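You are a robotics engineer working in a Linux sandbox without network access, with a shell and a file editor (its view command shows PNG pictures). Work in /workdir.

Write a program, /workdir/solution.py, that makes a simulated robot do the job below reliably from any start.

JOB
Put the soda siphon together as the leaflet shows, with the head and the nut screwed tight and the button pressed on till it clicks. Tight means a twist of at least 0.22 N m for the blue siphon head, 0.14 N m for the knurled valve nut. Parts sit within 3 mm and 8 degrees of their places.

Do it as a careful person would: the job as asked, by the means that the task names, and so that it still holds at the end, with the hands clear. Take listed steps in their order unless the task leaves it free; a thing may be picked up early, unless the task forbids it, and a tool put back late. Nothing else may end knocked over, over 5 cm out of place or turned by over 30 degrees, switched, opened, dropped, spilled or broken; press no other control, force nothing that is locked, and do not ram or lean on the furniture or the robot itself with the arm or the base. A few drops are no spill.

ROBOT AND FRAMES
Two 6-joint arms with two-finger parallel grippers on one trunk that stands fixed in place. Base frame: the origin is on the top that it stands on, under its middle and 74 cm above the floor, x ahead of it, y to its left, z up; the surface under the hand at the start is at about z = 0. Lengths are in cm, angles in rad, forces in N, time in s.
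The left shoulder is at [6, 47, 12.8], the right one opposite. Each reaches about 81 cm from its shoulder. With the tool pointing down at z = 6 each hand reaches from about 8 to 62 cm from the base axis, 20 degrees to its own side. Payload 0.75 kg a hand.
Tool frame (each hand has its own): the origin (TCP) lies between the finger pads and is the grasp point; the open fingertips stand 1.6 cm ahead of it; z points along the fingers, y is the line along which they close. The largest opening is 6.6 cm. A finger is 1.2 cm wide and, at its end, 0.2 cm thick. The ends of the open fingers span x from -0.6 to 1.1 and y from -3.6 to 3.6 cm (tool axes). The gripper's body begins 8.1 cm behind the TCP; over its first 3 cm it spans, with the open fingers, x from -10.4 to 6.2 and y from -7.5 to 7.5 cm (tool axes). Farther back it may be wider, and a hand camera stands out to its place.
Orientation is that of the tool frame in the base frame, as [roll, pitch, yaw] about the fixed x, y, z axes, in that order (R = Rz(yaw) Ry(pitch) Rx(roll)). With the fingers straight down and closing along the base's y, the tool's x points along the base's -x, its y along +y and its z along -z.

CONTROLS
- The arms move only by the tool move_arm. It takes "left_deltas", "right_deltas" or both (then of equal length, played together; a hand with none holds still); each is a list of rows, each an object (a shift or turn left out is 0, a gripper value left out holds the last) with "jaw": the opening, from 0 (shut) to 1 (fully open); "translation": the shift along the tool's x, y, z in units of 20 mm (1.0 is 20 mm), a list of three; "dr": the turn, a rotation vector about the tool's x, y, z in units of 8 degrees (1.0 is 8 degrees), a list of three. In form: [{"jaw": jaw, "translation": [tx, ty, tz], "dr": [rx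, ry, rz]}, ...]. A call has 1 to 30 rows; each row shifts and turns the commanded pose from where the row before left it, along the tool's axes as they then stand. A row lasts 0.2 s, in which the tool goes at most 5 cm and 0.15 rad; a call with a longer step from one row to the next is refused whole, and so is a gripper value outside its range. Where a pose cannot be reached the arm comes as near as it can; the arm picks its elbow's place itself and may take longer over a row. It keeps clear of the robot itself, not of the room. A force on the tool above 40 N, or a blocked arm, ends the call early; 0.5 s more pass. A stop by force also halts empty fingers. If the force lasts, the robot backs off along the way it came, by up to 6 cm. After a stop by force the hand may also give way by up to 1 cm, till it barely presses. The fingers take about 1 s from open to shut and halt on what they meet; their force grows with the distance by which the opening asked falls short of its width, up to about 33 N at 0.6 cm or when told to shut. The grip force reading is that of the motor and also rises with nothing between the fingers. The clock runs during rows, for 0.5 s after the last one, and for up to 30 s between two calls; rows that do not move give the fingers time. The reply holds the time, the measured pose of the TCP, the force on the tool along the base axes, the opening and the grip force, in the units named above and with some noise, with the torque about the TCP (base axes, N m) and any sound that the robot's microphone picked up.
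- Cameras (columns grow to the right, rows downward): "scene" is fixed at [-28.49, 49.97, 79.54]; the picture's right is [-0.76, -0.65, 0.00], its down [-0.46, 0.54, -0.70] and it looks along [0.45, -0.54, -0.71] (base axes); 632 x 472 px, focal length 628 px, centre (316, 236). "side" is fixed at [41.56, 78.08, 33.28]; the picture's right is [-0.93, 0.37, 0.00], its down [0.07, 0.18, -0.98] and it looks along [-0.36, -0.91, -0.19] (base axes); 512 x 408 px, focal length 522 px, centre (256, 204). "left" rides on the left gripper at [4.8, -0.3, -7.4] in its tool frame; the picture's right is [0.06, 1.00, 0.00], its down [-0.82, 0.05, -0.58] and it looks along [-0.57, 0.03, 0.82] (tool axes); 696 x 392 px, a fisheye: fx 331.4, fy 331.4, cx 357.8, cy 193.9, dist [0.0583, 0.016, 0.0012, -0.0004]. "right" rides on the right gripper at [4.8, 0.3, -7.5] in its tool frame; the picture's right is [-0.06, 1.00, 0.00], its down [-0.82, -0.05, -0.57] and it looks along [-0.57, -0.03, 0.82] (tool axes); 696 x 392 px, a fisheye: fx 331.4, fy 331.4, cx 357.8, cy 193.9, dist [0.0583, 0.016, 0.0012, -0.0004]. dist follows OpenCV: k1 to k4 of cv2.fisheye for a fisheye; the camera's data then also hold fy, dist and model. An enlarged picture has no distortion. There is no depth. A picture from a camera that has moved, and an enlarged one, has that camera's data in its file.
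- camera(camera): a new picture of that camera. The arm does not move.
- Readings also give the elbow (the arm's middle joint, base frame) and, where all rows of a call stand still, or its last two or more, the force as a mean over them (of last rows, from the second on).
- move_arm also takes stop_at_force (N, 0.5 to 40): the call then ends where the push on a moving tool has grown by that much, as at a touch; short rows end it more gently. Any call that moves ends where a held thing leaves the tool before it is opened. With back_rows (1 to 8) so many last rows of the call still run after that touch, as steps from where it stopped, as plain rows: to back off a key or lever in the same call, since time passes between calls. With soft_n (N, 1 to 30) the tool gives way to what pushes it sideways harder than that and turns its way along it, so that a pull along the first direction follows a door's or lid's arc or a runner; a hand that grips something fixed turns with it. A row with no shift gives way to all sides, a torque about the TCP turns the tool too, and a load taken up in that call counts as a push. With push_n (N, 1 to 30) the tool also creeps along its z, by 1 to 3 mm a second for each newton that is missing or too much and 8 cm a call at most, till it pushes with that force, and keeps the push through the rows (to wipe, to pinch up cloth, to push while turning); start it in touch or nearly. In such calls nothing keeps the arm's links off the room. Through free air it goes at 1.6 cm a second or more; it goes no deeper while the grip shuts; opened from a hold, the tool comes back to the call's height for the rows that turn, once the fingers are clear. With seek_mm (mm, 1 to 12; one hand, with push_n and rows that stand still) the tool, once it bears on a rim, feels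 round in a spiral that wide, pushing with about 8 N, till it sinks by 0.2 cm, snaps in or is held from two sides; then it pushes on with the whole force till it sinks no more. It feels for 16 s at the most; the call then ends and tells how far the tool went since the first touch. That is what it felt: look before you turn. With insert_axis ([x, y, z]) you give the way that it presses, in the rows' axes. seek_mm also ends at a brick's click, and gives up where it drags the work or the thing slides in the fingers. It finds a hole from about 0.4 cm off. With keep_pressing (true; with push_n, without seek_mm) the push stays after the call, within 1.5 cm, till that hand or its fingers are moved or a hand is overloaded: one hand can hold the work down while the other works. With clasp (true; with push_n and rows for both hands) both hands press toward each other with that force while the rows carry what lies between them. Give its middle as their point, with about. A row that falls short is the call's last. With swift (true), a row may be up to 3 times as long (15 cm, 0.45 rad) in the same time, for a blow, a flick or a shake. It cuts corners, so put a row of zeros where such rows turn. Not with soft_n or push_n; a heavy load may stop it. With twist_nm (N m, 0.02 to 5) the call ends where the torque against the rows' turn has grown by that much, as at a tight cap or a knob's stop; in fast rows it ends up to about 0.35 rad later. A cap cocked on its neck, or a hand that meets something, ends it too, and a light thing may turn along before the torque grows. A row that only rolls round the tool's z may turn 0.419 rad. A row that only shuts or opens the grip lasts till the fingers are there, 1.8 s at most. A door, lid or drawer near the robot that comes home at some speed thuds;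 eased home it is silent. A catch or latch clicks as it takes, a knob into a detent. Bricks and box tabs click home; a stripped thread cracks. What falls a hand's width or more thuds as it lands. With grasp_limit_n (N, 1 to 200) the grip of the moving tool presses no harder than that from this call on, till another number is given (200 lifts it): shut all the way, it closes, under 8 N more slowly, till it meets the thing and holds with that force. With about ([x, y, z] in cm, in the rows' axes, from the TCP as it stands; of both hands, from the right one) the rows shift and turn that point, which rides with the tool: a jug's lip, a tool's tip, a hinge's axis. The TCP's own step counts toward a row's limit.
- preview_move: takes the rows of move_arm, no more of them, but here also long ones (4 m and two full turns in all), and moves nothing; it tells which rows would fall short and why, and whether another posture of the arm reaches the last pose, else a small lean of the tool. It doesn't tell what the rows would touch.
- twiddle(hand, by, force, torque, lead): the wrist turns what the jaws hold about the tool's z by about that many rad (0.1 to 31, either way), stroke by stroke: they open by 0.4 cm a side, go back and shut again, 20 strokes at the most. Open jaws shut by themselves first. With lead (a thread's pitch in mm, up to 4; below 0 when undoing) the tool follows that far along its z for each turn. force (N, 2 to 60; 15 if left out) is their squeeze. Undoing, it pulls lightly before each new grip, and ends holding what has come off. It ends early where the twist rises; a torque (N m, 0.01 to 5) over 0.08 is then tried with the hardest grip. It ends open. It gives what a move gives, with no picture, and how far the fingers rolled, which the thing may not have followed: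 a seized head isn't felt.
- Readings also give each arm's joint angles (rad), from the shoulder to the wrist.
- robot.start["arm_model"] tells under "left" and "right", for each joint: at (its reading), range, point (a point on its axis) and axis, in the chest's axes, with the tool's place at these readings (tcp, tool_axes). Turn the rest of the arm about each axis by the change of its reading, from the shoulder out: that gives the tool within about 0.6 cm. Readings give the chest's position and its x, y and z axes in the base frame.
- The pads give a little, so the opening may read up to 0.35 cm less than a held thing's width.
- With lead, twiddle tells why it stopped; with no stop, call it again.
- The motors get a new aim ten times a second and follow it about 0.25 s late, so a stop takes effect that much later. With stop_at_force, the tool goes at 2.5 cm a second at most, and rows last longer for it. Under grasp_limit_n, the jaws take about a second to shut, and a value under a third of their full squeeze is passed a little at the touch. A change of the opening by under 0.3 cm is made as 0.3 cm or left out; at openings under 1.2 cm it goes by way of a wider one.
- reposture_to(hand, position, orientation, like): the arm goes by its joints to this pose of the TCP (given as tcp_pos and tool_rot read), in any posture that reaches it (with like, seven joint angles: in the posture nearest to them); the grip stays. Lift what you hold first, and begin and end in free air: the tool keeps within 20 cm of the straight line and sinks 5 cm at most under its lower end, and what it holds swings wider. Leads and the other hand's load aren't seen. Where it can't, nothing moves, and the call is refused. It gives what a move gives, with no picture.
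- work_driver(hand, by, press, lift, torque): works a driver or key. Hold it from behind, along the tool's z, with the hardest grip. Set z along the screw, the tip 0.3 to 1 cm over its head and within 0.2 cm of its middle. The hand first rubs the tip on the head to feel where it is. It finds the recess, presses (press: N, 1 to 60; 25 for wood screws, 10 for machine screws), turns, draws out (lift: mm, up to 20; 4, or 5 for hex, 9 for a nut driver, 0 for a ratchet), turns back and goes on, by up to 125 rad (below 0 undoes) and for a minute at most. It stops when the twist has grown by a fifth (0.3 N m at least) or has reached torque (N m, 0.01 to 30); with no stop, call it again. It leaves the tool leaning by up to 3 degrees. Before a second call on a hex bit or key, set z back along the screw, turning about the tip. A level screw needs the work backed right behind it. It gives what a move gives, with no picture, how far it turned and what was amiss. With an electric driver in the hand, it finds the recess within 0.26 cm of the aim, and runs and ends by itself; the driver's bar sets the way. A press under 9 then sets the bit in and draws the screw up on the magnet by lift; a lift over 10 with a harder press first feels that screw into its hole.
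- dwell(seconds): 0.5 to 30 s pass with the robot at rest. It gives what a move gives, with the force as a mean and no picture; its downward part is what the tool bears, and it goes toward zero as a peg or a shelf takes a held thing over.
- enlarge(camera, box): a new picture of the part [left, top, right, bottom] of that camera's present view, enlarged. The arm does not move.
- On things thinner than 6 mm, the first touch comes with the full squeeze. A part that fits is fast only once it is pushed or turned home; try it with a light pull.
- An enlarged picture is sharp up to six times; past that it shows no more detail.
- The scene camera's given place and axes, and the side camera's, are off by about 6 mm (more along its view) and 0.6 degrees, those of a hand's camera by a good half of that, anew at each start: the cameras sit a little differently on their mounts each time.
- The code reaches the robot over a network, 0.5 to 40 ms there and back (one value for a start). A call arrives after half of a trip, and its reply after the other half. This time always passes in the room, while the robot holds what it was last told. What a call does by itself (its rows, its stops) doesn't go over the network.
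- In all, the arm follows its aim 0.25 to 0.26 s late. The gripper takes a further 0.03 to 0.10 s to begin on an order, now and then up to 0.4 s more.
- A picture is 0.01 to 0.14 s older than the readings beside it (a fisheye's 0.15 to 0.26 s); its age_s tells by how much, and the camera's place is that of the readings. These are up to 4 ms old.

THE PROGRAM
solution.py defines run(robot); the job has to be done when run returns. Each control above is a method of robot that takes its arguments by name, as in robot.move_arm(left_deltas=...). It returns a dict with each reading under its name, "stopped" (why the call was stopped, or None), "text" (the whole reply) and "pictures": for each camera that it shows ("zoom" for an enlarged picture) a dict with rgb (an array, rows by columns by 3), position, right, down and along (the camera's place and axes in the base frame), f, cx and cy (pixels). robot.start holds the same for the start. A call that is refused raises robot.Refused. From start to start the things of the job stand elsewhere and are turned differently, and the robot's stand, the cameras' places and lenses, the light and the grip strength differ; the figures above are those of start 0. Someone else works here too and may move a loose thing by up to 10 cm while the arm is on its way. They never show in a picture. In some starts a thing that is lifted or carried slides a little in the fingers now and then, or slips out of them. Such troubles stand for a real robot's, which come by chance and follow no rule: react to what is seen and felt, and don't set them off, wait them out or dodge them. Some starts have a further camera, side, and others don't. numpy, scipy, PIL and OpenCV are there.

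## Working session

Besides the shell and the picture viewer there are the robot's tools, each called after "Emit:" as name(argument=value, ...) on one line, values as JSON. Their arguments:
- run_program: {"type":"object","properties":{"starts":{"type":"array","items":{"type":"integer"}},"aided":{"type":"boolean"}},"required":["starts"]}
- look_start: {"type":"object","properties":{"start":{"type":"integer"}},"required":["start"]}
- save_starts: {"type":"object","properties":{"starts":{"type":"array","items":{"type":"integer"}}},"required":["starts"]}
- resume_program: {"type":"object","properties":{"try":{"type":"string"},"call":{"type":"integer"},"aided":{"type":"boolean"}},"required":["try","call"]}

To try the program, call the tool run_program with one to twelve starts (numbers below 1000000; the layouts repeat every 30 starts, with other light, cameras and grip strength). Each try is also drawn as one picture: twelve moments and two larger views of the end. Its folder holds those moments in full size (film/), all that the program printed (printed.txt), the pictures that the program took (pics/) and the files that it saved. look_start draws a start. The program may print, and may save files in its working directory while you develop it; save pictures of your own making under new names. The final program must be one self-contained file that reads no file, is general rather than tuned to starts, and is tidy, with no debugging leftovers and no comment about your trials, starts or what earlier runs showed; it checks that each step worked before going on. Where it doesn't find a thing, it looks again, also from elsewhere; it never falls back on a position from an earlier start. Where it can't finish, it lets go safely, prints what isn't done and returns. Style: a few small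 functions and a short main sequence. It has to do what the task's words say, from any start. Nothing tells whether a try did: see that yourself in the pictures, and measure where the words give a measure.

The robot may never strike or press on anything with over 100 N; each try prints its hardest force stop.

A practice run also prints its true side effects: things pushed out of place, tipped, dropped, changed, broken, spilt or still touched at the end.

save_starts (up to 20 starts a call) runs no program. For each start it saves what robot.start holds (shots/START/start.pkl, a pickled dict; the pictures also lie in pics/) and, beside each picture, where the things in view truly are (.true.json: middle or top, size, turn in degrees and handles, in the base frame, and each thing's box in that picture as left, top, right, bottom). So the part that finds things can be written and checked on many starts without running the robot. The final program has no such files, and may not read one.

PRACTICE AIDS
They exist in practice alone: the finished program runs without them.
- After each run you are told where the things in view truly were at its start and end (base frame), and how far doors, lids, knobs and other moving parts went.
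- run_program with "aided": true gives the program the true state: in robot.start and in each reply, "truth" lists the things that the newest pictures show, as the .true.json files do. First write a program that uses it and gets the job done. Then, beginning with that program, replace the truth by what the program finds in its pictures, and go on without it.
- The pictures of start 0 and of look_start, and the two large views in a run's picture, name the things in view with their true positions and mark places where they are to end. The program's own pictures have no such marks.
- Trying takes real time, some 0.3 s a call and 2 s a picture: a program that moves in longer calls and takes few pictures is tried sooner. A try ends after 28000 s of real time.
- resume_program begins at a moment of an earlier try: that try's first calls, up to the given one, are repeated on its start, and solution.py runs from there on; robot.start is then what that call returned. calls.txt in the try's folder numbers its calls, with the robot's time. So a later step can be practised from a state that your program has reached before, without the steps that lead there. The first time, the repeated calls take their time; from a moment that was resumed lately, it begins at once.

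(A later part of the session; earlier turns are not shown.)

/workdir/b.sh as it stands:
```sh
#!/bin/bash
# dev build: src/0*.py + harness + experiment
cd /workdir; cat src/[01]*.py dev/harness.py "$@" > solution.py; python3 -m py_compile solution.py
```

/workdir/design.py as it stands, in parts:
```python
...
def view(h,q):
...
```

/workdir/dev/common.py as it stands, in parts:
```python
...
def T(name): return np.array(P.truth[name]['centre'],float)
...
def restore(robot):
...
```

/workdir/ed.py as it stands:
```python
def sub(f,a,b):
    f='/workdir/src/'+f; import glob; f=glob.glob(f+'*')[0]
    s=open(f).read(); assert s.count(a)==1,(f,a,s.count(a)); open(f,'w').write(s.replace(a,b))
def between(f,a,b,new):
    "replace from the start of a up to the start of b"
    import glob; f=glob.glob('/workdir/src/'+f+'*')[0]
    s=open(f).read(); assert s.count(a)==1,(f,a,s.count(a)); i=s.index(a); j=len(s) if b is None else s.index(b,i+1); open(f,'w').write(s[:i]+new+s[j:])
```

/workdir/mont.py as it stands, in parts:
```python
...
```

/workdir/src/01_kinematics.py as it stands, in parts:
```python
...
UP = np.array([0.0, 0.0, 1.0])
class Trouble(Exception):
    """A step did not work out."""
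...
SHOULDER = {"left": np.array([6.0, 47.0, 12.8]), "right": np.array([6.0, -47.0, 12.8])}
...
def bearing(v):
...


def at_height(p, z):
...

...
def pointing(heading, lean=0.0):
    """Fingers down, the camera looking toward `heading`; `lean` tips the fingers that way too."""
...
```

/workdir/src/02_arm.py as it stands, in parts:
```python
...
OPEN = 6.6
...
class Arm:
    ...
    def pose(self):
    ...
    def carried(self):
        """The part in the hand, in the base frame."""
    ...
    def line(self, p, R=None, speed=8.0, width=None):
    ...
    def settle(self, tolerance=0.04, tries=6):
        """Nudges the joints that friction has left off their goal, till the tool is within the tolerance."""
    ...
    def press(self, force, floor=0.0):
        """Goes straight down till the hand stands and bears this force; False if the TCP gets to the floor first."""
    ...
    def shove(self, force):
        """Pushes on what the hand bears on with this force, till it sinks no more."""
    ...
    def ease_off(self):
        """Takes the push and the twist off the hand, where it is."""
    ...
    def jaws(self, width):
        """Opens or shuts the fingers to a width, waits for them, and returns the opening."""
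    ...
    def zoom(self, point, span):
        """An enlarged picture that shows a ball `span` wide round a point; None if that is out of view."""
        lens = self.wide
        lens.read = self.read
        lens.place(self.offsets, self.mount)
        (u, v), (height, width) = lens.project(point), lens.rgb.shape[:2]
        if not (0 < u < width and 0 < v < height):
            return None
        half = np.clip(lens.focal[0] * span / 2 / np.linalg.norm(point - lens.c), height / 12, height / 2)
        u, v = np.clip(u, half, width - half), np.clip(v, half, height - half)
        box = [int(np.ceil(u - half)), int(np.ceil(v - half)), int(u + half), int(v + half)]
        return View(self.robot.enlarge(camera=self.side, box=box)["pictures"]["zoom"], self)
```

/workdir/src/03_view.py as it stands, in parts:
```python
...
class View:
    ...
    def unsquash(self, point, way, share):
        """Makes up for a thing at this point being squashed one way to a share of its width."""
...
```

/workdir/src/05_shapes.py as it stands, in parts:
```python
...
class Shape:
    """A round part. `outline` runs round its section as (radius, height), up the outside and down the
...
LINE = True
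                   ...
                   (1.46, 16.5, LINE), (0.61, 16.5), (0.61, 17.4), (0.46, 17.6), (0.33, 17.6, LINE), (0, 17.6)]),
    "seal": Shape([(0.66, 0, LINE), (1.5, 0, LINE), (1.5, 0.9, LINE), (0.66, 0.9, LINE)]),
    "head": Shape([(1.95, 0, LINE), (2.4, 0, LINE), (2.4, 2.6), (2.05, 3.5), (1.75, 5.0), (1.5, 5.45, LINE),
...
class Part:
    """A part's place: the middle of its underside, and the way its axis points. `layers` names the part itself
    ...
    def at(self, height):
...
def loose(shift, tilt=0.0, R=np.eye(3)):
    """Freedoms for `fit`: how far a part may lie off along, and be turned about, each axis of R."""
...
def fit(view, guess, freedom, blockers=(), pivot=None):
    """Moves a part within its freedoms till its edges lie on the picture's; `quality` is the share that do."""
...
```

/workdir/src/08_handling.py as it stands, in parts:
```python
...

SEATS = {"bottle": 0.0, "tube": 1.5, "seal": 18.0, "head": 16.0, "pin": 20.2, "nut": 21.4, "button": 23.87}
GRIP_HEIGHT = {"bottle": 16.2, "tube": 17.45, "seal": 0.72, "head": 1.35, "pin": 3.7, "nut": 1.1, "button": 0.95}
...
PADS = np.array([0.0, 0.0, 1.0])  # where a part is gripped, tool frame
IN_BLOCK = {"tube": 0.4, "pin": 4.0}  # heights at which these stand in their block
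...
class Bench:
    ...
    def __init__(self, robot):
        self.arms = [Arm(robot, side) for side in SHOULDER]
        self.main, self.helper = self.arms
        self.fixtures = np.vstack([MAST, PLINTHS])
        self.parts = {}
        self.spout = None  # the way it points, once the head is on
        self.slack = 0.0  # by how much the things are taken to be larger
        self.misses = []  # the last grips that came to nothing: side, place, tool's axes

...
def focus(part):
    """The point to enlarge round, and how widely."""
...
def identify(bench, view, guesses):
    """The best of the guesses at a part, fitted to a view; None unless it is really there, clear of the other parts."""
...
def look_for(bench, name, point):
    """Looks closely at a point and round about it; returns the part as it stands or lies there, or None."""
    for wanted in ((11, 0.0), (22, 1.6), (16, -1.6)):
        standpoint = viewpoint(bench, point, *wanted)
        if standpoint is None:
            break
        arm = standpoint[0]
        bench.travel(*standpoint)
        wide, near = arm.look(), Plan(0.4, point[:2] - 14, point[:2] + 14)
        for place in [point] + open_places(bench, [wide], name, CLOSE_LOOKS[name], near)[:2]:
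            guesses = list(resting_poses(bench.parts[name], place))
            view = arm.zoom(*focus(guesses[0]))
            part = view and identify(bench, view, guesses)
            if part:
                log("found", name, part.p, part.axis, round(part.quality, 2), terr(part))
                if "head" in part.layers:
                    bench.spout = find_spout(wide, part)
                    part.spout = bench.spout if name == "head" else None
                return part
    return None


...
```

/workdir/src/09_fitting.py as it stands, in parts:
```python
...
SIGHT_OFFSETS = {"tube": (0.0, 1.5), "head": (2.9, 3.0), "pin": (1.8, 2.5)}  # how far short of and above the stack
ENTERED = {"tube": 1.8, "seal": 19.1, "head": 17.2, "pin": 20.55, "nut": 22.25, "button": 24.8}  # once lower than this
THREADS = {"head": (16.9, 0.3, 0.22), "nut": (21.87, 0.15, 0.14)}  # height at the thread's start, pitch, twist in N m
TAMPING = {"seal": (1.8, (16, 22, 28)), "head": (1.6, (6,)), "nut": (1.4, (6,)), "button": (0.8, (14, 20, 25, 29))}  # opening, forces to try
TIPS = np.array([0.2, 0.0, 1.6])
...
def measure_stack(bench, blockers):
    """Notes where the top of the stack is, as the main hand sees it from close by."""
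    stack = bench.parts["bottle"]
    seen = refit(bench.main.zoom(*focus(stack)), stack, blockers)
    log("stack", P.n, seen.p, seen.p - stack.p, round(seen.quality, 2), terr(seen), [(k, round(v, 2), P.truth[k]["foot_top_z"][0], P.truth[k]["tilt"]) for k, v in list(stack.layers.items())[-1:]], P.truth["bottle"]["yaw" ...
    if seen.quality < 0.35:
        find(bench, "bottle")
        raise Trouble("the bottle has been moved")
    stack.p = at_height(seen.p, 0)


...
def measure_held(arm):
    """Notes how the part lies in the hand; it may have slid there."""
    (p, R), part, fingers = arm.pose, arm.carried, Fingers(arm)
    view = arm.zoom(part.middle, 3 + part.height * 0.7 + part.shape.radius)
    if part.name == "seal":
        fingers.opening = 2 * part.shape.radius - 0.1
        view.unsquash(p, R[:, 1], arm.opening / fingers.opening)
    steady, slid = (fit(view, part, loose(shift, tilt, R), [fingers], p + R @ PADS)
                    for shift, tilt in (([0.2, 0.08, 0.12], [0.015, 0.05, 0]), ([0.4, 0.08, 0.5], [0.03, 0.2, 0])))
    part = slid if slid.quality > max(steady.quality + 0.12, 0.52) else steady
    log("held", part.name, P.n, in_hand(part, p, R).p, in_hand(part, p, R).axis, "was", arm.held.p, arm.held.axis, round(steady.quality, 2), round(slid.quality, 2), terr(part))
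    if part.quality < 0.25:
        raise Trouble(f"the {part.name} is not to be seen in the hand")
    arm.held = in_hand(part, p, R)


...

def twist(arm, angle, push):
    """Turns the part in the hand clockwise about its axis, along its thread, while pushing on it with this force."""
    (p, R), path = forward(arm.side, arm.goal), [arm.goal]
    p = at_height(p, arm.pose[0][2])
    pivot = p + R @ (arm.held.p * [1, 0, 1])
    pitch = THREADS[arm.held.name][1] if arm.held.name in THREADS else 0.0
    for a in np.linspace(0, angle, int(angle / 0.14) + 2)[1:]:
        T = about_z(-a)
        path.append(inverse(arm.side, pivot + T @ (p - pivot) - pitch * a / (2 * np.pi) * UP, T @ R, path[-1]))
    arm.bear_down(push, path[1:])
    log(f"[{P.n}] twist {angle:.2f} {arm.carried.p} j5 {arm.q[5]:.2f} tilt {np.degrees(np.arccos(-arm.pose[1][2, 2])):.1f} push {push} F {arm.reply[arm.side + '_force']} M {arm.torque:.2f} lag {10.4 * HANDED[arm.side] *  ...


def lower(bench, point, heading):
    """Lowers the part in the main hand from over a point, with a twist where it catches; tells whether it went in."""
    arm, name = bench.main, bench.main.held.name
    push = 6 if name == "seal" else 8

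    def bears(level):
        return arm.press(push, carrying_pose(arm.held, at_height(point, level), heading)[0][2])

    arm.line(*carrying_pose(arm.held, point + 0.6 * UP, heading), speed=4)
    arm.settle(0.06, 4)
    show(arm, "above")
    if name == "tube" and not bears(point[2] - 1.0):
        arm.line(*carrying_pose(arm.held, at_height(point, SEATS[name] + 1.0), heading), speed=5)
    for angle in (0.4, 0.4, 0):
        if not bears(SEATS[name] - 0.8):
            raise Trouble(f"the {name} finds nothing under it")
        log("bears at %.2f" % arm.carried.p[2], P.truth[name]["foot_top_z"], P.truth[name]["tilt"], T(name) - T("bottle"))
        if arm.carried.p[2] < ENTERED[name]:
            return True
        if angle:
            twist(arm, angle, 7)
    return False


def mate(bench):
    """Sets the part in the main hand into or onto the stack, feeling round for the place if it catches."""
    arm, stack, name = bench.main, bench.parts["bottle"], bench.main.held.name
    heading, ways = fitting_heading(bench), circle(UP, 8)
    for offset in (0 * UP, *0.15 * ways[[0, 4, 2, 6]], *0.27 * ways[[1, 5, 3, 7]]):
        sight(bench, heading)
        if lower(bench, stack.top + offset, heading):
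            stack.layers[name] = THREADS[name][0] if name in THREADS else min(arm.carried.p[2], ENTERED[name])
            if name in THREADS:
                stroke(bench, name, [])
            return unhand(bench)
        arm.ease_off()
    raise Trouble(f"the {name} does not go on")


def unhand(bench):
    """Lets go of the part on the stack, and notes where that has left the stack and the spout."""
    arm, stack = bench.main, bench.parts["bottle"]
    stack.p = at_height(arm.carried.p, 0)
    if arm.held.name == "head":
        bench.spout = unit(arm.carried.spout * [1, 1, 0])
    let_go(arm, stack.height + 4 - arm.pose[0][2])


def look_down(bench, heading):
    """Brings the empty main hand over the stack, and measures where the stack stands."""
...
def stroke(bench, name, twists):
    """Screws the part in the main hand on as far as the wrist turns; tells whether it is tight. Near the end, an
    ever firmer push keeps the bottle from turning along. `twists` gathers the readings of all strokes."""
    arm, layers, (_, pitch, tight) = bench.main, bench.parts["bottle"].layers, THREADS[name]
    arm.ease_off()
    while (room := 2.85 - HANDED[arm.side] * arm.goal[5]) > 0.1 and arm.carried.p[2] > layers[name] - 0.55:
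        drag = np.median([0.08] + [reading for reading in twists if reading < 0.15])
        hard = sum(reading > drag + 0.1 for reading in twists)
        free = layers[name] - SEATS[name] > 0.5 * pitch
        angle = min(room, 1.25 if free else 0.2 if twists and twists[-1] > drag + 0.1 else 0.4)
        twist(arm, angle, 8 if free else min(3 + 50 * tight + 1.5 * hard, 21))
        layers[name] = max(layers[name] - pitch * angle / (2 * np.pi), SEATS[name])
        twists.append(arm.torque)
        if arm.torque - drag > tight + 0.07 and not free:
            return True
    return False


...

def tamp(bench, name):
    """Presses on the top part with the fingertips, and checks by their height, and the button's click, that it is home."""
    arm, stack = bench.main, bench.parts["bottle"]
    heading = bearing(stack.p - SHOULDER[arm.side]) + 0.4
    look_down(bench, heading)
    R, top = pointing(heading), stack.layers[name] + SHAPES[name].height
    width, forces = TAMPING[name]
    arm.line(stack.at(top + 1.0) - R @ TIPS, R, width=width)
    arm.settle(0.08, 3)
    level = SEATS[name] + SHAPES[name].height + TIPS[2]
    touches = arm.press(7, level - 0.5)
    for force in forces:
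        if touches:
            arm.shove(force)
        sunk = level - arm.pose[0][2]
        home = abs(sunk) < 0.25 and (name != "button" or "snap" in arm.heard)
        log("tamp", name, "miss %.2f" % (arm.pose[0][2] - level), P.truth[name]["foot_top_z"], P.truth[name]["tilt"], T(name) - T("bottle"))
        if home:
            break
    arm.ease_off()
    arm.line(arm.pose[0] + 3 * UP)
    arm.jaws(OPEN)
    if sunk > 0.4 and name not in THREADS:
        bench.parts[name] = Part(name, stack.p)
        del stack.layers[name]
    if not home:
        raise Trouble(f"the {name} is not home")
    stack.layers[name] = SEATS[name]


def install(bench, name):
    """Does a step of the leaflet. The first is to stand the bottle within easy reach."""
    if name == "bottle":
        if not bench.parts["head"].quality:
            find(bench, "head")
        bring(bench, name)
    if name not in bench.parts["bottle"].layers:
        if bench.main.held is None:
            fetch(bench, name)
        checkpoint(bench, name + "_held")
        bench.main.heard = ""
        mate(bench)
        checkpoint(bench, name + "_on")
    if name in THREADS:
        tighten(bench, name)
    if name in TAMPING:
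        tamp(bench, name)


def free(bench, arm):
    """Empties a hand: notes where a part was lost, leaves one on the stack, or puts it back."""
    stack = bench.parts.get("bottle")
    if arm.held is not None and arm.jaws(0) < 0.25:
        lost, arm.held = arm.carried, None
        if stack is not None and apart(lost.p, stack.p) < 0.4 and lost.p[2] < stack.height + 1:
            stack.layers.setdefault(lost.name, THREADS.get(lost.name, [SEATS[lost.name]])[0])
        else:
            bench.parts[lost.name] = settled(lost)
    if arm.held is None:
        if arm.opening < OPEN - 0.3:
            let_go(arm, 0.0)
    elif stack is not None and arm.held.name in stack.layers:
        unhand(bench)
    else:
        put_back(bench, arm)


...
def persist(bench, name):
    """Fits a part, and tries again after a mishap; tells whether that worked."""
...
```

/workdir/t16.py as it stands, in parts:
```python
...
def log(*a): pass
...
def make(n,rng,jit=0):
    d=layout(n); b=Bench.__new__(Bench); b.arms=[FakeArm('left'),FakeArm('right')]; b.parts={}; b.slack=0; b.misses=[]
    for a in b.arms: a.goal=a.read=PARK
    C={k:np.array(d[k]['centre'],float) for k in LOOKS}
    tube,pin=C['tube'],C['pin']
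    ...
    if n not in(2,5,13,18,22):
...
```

View /workdir/v/a.png

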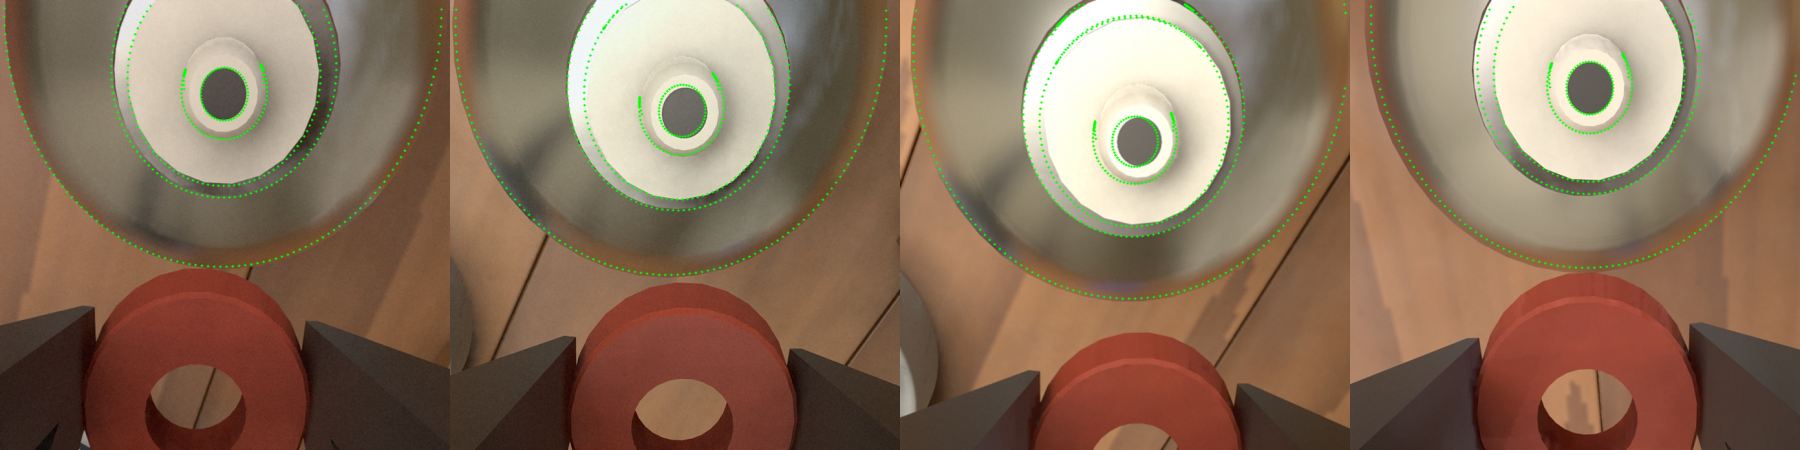

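```bash
cd /workdir && cat > /tmp/e3.py <<'EOF'
import sys; sys.path.insert(0,'/workdir')
from ed import *
sub('05','''Shape([(0.66, 0, LINE), (1.5, 0, LINE), (1.5, 0.9, LINE), (0.66, 0.9, LINE)])''','''Shape([(0.66, 0, LINE), (1.42, 0), (1.5, 0.08), (1.5, 0.82), (1.42, 0.9), (0.66, 0.9, LINE)])''')
sub('02','''round a point; None if that is out of view."""''','''round a point."""''')
sub('02','''        if not (0 < u < width and 0 < v < height):
            return None
''','')
sub('08','''            view = arm.zoom(*focus(guesses[0]))
            part = view and identify(bench, view, guesses)
''','''            part = identify(bench, arm.zoom(*focus(guesses[0])), guesses)
''')
sub('08','''        self.slack = 0.0''','''        self.rise = 0.0  # how much higher than it should be the main hand feels the stack
        self.slack = 0.0''')
sub('08','"seal": 18.0, "head"','"seal": 17.95, "head"')
sub('09','''ENTERED = {"tube": 1.8, "seal": 19.1,''','''ENTERED = {"tube": 1.85, "seal": 19.0,''')
between('09','TAMPING = ','TIPS = ','''TAMPING = {"tube": (16.5, 1.8, (8, 16)), "seal": (0.9, 1.8, (16, 22, 28)), "head": (6.6, 1.6, (6,)), "nut": (1.7, 1.4, (6,)),
           "button": (1.65, 0.8, (14, 20, 25, 29))}  # height of the face to press on, opening, forces to try
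''')
sub('09','''    if seen.quality < 0.35:''','''    if seen.quality < 0.3:''')
sub('09','stack.p = at_height(seen.p, 0)','stack.p = at_height(seen.p, bench.rise)')
sub('09','stack.p = at_height(arm.carried.p, 0)','stack.p = at_height(arm.carried.p, bench.rise)')
sub('09','''        fingers.opening = 2 * part.shape.radius - 0.1
        view.unsquash(p, R[:, 1], arm.opening / fingers.opening)
    steady, slid = (fit(view, part, loose(shift, tilt, R), [fingers], p + R @ PADS)
                    for shift, tilt in (([0.2, 0.08, 0.12], [0.015, 0.05, 0]), ([0.4, 0.08, 0.5], [0.03, 0.2, 0])))
''','''        fingers.opening = 2 * part.shape.radius - 0.15
        view.unsquash(p, R[:, 1], arm.opening / fingers.opening)
    swing = 0.04 if part.name in IN_BLOCK else 0.015
    steady, slid = (fit(view, part, loose(shift, tilt, R), [fingers], p + R @ PADS)
                    for shift, tilt in (([0.2, 0.08, 0.12], [0.015, swing, 0]), ([0.4, 0.08, 0.5], [0.03, 0.2, 0])))
''')
sub('09','if part.quality < 0.25:','if part.quality < 0.4:')
sub('09','''        if arm.carried.p[2] < ENTERED[name]:
            return True
''','''        if name == "seal":
            measure_held(arm)
        if carried_level(bench) < ENTERED[name]:
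            return True
''')
sub('09','''def twist(arm''','''def carried_level(bench):
    """How high over the bottle's foot the main hand has its part."""
    return bench.main.carried.p[2] - bench.rise


def twist(arm''')
sub('09','''            stack.layers[name] = THREADS[name][0] if name in THREADS else min(arm.carried.p[2], ENTERED[name])
''','''            stack.layers[name] = carried_level(bench) if name == "seal" else RESTS[name]
''')
sub('09','''THREADS = {"head": (16.9, 0.3, 0.22), "nut": (21.87, 0.15, 0.14)}  # height at the thread's start, pitch, twist in N m
''','''RESTS = dict(SEATS, head=16.9, nut=21.87, button=24.0)  # where a part rests before it is screwed or pressed home
THREADS = {"head": (0.3, 0.22), "nut": (0.15, 0.14)}  # pitch, and twist in N m
''')
sub('09','THREADS[arm.held.name][1] if','THREADS[arm.held.name][0] if')
sub('09','arm, layers, (_, pitch, tight) =','arm, layers, (pitch, tight) =')
sub('09','and arm.carried.p[2] > layers[name] - 0.55','and carried_level(bench) > layers[name] - 0.55')
sub('09','THREADS.get(lost.name, [SEATS[lost.name]])[0]','RESTS[lost.name]')
between('09','def tamp(','def install(','''def tamp(bench, name):
    """Presses on the top part with the fingertips, and checks by their height, and the button's click, that it is
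    home. The height at which they feel it is the reference for the next part."""
    arm, stack, (face, width, forces) = bench.main, bench.parts["bottle"], TAMPING[name]
    heading, tolerance = bearing(stack.p - SHOULDER[arm.side]) + 0.4, 0.45 if name == "tube" else 0.25
    look_down(bench, heading)
    R, level = pointing(heading), stack.at(SEATS[name] + face)[2] + TIPS[2]
    arm.line(stack.at(stack.layers[name] + face + 1.4) - R @ TIPS, R, width=width)
    arm.settle(0.08, 3)
    touches = arm.press(7, level - 0.6)
    for force in forces:
        if touches:
            arm.shove(force)
        proud = arm.pose[0][2] - level
        home = abs(proud) < tolerance and (name != "button" or "snap" in arm.heard)
        log("tamp", name, "miss %.2f" % proud, P.truth[name]["foot_top_z"], P.truth[name]["tilt"], T(name) - T("bottle"), "rise %.2f" % bench.rise)
        if home:
            break
    arm.ease_off()
    arm.line(arm.pose[0] + 3.5 * UP)
    arm.jaws(OPEN)
    if proud < -0.5 and name not in THREADS:
        bench.parts[name] = Part(name, at_height(stack.p, 0))
        del stack.layers[name]
    if not home:
        raise Trouble(f"the {name} is not home")
    stack.layers[name] = SEATS[name]
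    bench.rise += proud * (1.0 if name == "tube" else 0.5)


''')
EOF
python3 /tmp/e3.py; sed -i 's/b.slack=0;/b.slack=0; b.rise=0;/' t16.py; sed -i 's/b.slack=0$/b.slack=0;b.rise=0/' off.py; grep -n "def grip_pose" -A6 src/08*; grep -n "def look_down" -A9 src/09*
cat > dev/seal.py <<'EOF'
def experiment(robot):
    b=restore(robot); b.misses=[]
    persist(b,'tube'); persist(b,'seal')
EOF
head -1 runs/028_start76/ck_tube_on.txt;  ./b.sh dev/common.py runs/028_start76/ck_tube_on.txt dev/seal.py
```

```text
224:def grip_pose(part, heading, lean):
225-    R, point = pointing(heading, lean), part.at(GRIP_HEIGHT[part.name])
226-    dip = 0.6 * (np.cos(lean) + abs(np.sin(lean)))  # of the fingertips below that point
227-    z = max(point[2] + (dip - 0.6) * (part.tilt < 0.5), dip + 0.12)
228-    return at_height(point, z) - R @ PADS, R
229-
230-
138:def look_down(bench, heading):
139-    """Brings the empty main hand over the stack, and measures where the stack stands."""
140-    arm, stack = bench.main, bench.parts["bottle"]
141-    name = list(stack.layers)[-1]
142-    top = Part(name, stack.at(stack.layers[name]))
143-    p, R = grip_pose(top, heading, 0)
144-    bench.travel(arm, at_height(p, max(p[2] + 5, stack.height + 3)), R)
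145-    measure_stack(bench, [Fingers(arm)])
146-
147-
N0=124
```

Emit:
resume_program(try="runs/028_start76", call=124, aided=true)

```text
start 76: the program ran to its end; ended at 729 s after 347 calls; force stops 0; side effects: none; picture: runs/029_start76/film.png
truly, at the start (base frame, cm): steel siphon bottle middle [18.1, 3.5, 8.8], turned -4.0 degrees; dip tube middle [16.0, 27.2, 9.2], turned -90.0 degrees; red neck seal middle [7.3, 7.9, 0.5], turned 112.0 degrees; brass valve pin middle [16.0, 20.8, 6.4], turned -90.0 degrees; blue siphon head middle [7.5, -18.5, 1.6], turned 134.0 degrees; knurled valve nut middle [10.1, -31.0, 0.9], turned 159.0 degrees; red thumb button middle [2.3, -29.4, 0.8], turned 36.0 degrees; leaflet middle [38.2, 13.1, 13.3], turned -87.0 degrees
truly, at the end (base frame, cm): steel siphon bottle middle [2.2, 19.7, 8.8], turned -31.0 degrees; dip tube middle [1.1, 10.4, 1.0], turned -137.0 degrees; red neck seal middle [6.6, 3.9, 1.5], turned 49.0 degrees; brass valve pin middle [16.0, 20.8, 6.4], turned -90.0 degrees; blue siphon head middle [7.5, -18.5, 1.6], turned 134.0 degrees; knurled valve nut middle [10.1, -31.0, 0.9], turned 159.0 degrees; red thumb button middle [2.3, -29.4, 0.8], turned 36.0 degrees; leaflet middle [38.2, 13.1, 13.3], turned -87.0 degrees
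the bottle has been moved
the left arm was stopped: stopped in row 9 (left hand): the held thing left the tool; the commanded pose is now the measured one
neither arm has room to move the seal
neither arm has room to move the seal
neither arm has room to move the seal
neither arm has room to move the seal
neither arm has room to move the seal
neither arm has room to move the seal
```

```bash
cd /workdir && cut -c1-170 runs/029_start76/out.txt
```

```text
CHECKPOINT tube0 call 126 t 206.1
stack 5 [ 2.02 19.48  0.04] [-0.1   0.26  0.04] 0.56 terr [-0.18 -0.12 -0.01] tilt 0 [('tube', np.float64(1.28), 1.5, 0)] -30.0
[10] press 7 z 20.56 e [0.07 0.04 0.04] push 1 F [-2.7, -8.5, 2.3]
[11] press 7 z 20.20 e [ 0.02  0.05 -0.04] push -1 F [0.7, -1.9, 8.0]
[12] press 7 z 19.85 e [ 0.03  0.05 -0.03] push -1 F [-0.8, -2.2, 7.8]
[13] press 7 z 19.52 e [ 0.02 -0.02 -0.  ] push -0 F [0.5, -2.4, 8.0]
[14] press 7 z 19.38 e [ 0.05 -0.01  0.18] push 4 F [-0.1, -4.0, 19.4]
[15] press 7 z 19.39 e [ 0.04 -0.    0.32] push 7 F [0.2, -6.6, 23.5]
[16] shove 8 p [ 2.11 19.29 19.4 ] F [-1.5, -13.5, 21.4]
tamp tube miss -0.20 [1.5, 19.1] 0 [0.  0.  1.5] rise 0.00
CHECKPOINT seal0 call 143 t 223.3
find seal 23 [7.5 7.5 0. ] [(0.65, 0.0), (0.36, 1.6), (0.36, 1.5)]
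found seal [ 7.44  7.86 -0.02] [0. 0. 1.] 0.65 terr [ 0.14 -0.04 -0.07] tilt 0
pick seal 26 left -1.53 0 [ 7.53  7.99 -0.03] [ 0.09  0.13 -0.01] 0.45 terr [ 0.23  0.09 -0.08] tilt 0
pick seal 29 left -1.53 0 [ 7.64  8.03 -0.05] [ 0.2   0.17 -0.03] 0.49 terr [ 0.34  0.13 -0.1 ] tilt 0
[32] at grip p [7.61 7.97 1.75] e [-0.04 -0.06  0.03] er [ 0.28 -0.14 -0.03] lag [  4 -36  -9   0  -1   6] F [1.2, -0.5, -6.5] M [-0.1, 0.0, -0.03] o 6.59 0.1
[33] gripped p [7.51 7.9  1.88] e [-0.14 -0.13  0.16] er [ 0.16 -0.27 -0.02] lag [  0 -34  -7   3  -3   1] F [-0.5, -5.0, -0.4] M [0.24, -0.05, -0.03] o 2.46 9.8
[34] lifted p [7.67 7.96 4.66] e [ 0.03 -0.07 -0.06] er [ 0.07 -0.15  0.05] lag [ -4 -38 -12   6   4  -7] F [-0.6, 0.6, -9.8] M [-0.37, -0.11, -0.01] o 2.42 9.8
CHECKPOINT seal_held call 158 t 247.0
held seal 37 [0.07 0.07 1.96] [ 0.  0. -1.] was [ 0.12 -0.    1.93] [ 0.  0. -1.] 0.59 0.65 terr [-0.28 -0.05  0.  ] tilt 1
stack 38 [ 2.   19.5  -0.04] [-0.02  0.02 -0.04] 0.55 terr [-0.2  -0.1  -0.09] tilt 0 [('tube', 1.5, 1.5, 0)] -30.0
[43] above p [ 1.9  19.4  21.46] e [-0.05 -0.02  0.01] er [-0.   -0.21  0.1 ] lag [-2 -2  1  1  3 -4] F [0.1, -4.1, 4.6] M [-0.32, 0.16, 0.0] o 2.42 9.9
[44] press 6 z 21.14 e [-0.07 -0.04 -0.05] push -1 F [-1.3, -2.5, 7.1]
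[45] press 6 z 20.81 e [-0.04  0.01 -0.06] push -1 F [-1.5, -7.0, 10.7]
[46] press 6 z 20.72 e [-0.03 -0.02  0.18] push 4 F [-2.2, -7.2, 17.2]
[47] press 6 z 20.70 e [-0.03 -0.02  0.26] push 6 F [-0.4, -3.5, 18.7]
bears at 18.74 [18.5, 19.6] 3 [ 0.  -0.1 10.3]
held seal 48 [0.34 0.04 1.7 ] [-0.13 -0.   -0.99] was [0.07 0.07 1.96] [ 0.  0. -1.] 0.54 0.69 terr [-0.31  0.17  0.35] tilt 3
[49] twist 0.40 [ 1.99 19.8  18.9 ] j5 0.02 tilt 0.1 push 7 F [1.1, -6.2, 9.7] M 0.08 lag 0.13 o 2.65
[50] press 6 z 20.57 e [ 0.01 -0.04  0.24] push 5 F [1.3, -1.0, 19.6]
bears at 18.87 [18.4, 19.5] 2 [-0.1 -0.1 10.1]
held seal 51 [0.35 0.02 1.69] [-0.13 -0.01 -0.99] was [0.34 0.04 1.7 ] [-0.13 -0.   -0.99] 0.66 0.66 terr [-0.21  0.14  0.42] tilt 2
[52] twist 0.40 [ 2.01 19.78 18.77] j5 -0.38 tilt 0.3 push 7 F [0.7, -7.2, 10.5] M 0.11 lag 0.13 o 2.65
[53] press 6 z 20.46 e [ 0.12 -0.03  0.27] push 6 F [0.6, -1.4, 17.8]
bears at 18.77 [18.3, 19.4] 2 [-0.2  0.  10. ]
held seal 54 [ 0.32 -0.    1.64] [-0.12 -0.01 -0.99] was [0.35 0.02 1.69] [-0.13 -0.01 -0.99] 0.68 0.68 terr [-0.07  0.05  0.46] tilt 2
held seal 59 [0.46 0.04 1.7 ] [-0.27  0.   -0.96] was [ 0.32 -0.    1.64] [-0.12 -0.01 -0.99] 0.37 0.68 terr [-0.29  0.19  0.33] tilt 5
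stack 60 [ 2.22 18.44 -0.21] [ 0.22 -1.07 -0.01] 0.27 terr [-0.18 -0.26 -0.66] tilt 6 [('tube', 1.5, 4.6, 7)] -31.0
find bottle 64 [ 2.  19.5  0. ] [(0.31, 0.0)]
find bottle 65 [0.4 7.5 0. ] [(0.22, 0.0)]
find bottle 66 [ 2.8 22.3  0. ] [(0.16, 0.0)]
find bottle 70 [ 2.  19.5  0. ] [(0.29, 0.0)]
find bottle 71 [-2.   5.5  0. ] [(0.28, 0.0)]
find bottle 72 [ 0.  19.5  0. ] [(0.37, 0.0)]
find bottle 76 [ 2.  19.5  0. ] [(0.3, 0.0)]
find bottle 77 [ 4.  19.1  0. ] [(0.54, 0.0)]
found bottle [ 1.72 19.31 -0.01] [0. 0. 1.] 0.54 terr [-0.48 -0.29 -0.06] tilt 0
TROUBLE 77 the bottle has been moved {'bottle': ([2.2, 19.6, 8.8], 0), 'tube': ([3.9, 19.6, 23.7], 11), 'seal': ([5.4, 19.2, 32.1], 2), 'pin': ([16.0, 20.8, 6.4], 0), 'he
[79] HEARD thud
[79] STOPPED stopped in row 9 (left hand): the held thing left the tool; the commanded pose is now the measured one
TROUBLE 79 the left arm was stopped: stopped in row 9 (left hand): the held thing left the tool; the commanded pose is now the measured one {'bottle': ([2.2, 19.7, 8.8], 
CHECKPOINT seal2 call 207 t 304.9
find seal 87 [9.02 8.16 0.  ] [(0.46, 1.5), (0.44, 1.5), (0.44, 1.6)]
find seal 88 [6.62 3.76 0.  ] [(0.41, 1.6), (0.39, 1.6), (0.36, 1.6)]
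find seal 92 [9.02 8.16 0.  ] [(0.27, 1.6), (0.25, 1.6), (0.24, 1.6)]
find seal 93 [6.62 4.56 0.  ] [(0.89, 1.4), (0.82, 1.7), (0.42, 1.5)]
found seal [6.38 4.44 1.41] [ 0.45 -0.88  0.17] 0.89 terr [-0.01  0.14 -0.01] tilt 81
TROUBLE 93 neither arm has room to move the seal {'bottle': ([2.2, 19.7, 8.8], 0), 'tube': ([1.1, 10.4, 1.0], 87), 'seal': ([6.6, 3.9, 1.5], 81), 'pin': ([16.0, 20.8, 6.4
CHECKPOINT seal3 call 217 t 320.0
find seal 97 [6.59 4.04 0.  ] [(0.41, 1.6), (0.37, 1.6), (0.36, 1.5)]
find seal 98 [6.59 4.04 0.  ] [(0.41, 1.6), (0.35, 1.6), (0.34, 1.5)]
find seal 102 [6.59 4.04 0.  ] [(0.62, 1.6), (0.53, 1.5), (0.42, 1.6)]
find seal 103 [6.59 4.44 0.  ] [(0.63, 1.6), (0.56, 1.4), (0.55, 1.6)]
find seal 108 [6.59 4.04 0.  ] [(0.64, 1.6), (0.58, 1.6), (0.49, 1.6)]
find seal 109 [6.59 4.04 0.  ] [(0.59, 1.6), (0.57, 1.6), (0.52, 1.6)]
find seal 164 [6.5 4.  0. ] [(0.48, 1.4), (0.32, 1.5), (0.31, 1.6)]
find seal 165 [6.5 4.  0. ] [(0.36, 1.5), (0.31, 1.6), (0.3, 1.6)]
find seal 169 [6.5 4.  0. ] [(0.61, 1.7), (0.47, 1.5), (0.45, 1.6)]
found seal [6.81 3.57 1.5 ] [-0.44  0.88 -0.15] 0.61 terr [ 0.02  0.07 -0.07] tilt 81
TROUBLE 169 neither arm has room to move the seal {'bottle': ([2.2, 19.7, 8.8], 0), 'tube': ([1.1, 10.4, 1.0], 87), 'seal': ([6.6, 3.9, 1.5], 81), 'pin': ([16.0, 20.8, 6.
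CHECKPOINT seal4 call 293 t 444.7
find seal 173 [6.62 3.97 0.  ] [(0.38, 1.6), (0.37, 1.6), (0.34, 1.6)]
find seal 174 [6.62 3.97 0.  ] [(0.41, 1.6), (0.37, 1.6), (0.36, 1.6)]
find seal 178 [6.62 3.97 0.  ] [(0.47, 1.6), (0.47, 1.5), (0.45, 1.6)]
find seal 179 [6.62 4.37 0.  ] [(0.65, 1.6), (0.51, 1.6), (0.42, 1.6)]
find seal 184 [6.62 3.97 0.  ] [(0.57, 1.6), (0.51, 1.6), (0.48, 1.6)]
find seal 185 [6.62 3.97 0.  ] [(0.55, 1.6), (0.48, 1.6), (0.48, 1.6)]
find seal 240 [6.5 4.  0. ] [(0.43, 1.5), (0.35, 1.6), (0.34, 1.5)]
find seal 241 [6.5 4.  0. ] [(0.47, 1.4), (0.33, 1.6), (0.3, 1.6)]
find seal 245 [6.5 4.  0. ] [(0.57, 1.7), (0.48, 1.6), (0.47, 1.6)]
found seal [6.79 3.57 1.51] [-0.44  0.89 -0.14] 0.57 terr [-0.01  0.07 -0.05] tilt 81
TROUBLE 245 neither arm has room to move the seal {'bottle': ([2.2, 19.7, 8.8], 0), 'tube': ([1.1, 10.4, 1.0], 87), 'seal': ([6.6, 3.9, 1.5], 81), 'pin': ([16.0, 20.8, 6.
CHECKPOINT seal5 call 369 t 563.9
find seal 249 [6.59 3.97 0.  ] [(0.42, 1.6), (0.39, 1.5), (0.39, 1.6)]
find seal 250 [6.59 3.97 0.  ] [(0.37, 1.5), (0.36, 1.5), (0.36, 1.6)]
find seal 254 [6.59 3.97 0.  ] [(0.61, 1.6), (0.48, 1.6), (0.44, 1.6)]
find seal 255 [6.19 4.37 0.  ] [(0.54, 1.4), (0.5, 1.5), (0.48, 1.6)]
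found seal [6.37 4.41 1.42] [ 0.43 -0.89  0.12] 0.54 terr [-0.04  0.11 -0.03] tilt 81
TROUBLE 255 neither arm has room to move the seal {'bottle': ([2.2, 19.7, 8.8], 0), 'tube': ([1.1, 10.4, 1.0], 87), 'seal': ([6.6, 3.9, 1.5], 81), 'pin': ([16.0, 20.8, 6.
CHECKPOINT seal6 call 379 t 578.3
find seal 259 [6.56 4.01 0.  ] [(0.4, 1.6), (0.39, 1.5), (0.37, 1.5)]
find seal 260 [6.56 4.01 0.  ] [(0.41, 1.6), (0.37, 1.6), (0.37, 1.5)]
find seal 264 [6.56 4.01 0.  ] [(0.49, 1.5), (0.49, 1.7), (0.49, 1.6)]
find seal 265 [6.56 4.01 0.  ] [(0.52, 1.5), (0.45, 1.6), (0.43, 1.6)]
find seal 270 [6.56 4.01 0.  ] [(0.55, 1.6), (0.55, 1.6), (0.52, 1.6)]
find seal 271 [6.56 4.01 0.  ] [(0.59, 1.6), (0.57, 1.6), (0.49, 1.5)]
find seal 326 [6.5 4.  0. ] [(0.48, 1.4), (0.37, 1.6), (0.32, 1.6)]
find seal 327 [6.5 4.  0. ] [(0.35, 1.6), (0.34, 1.6), (0.34, 1.5)]
find seal 331 [6.5 4.  0. ] [(0.65, 1.7), (0.49, 1.6), (0.47, 1.6)]
found seal [6.85 3.6  1.5 ] [-0.45  0.88 -0.15] 0.65 terr [ 0.04  0.1  -0.07] tilt 81
TROUBLE 331 neither arm has room to move the seal {'bottle': ([2.2, 19.7, 8.8], 0), 'tube': ([1.1, 10.4, 1.0], 87), 'seal': ([6.6, 3.9, 1.5], 81), 'pin': ([16.0, 20.8, 6.
CHECKPOINT seal7 call 455 t 698.3
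find seal 335 [6.64 4.   0.  ] [(0.36, 1.5), (0.36, 1.6), (0.36, 1.6)]
find seal 336 [6.64 4.   0.  ] [(0.38, 1.5), (0.37, 1.6), (0.36, 1.6)]
find seal 340 [6.64 4.   0.  ] [(0.5, 1.5), (0.49, 1.6), (0.45, 1.6)]
find seal 341 [6.64 4.4  0.  ] [(0.61, 1.6), (0.6, 1.7), (0.43, 1.5)]
find seal 346 [6.64 4.   0.  ] [(0.65, 1.6), (0.48, 1.6), (0.47, 1.6)]
find seal 347 [6.24 4.   0.  ] [(0.74, 1.7), (0.74, 1.4), (0.52, 1.6)]
found seal [6.81 3.37 1.54] [-0.45  0.88 -0.14] 0.74 terr [ 0.   -0.13 -0.03] tilt 81
TROUBLE 347 neither arm has room to move the seal {'bottle': ([2.2, 19.7, 8.8], 0), 'tube': ([1.1, 10.4, 1.0], 87), 'seal': ([6.6, 3.9, 1.5], 81), 'pin': ([16.0, 20.8, 6.
wall 660 s cpu 126 s
```

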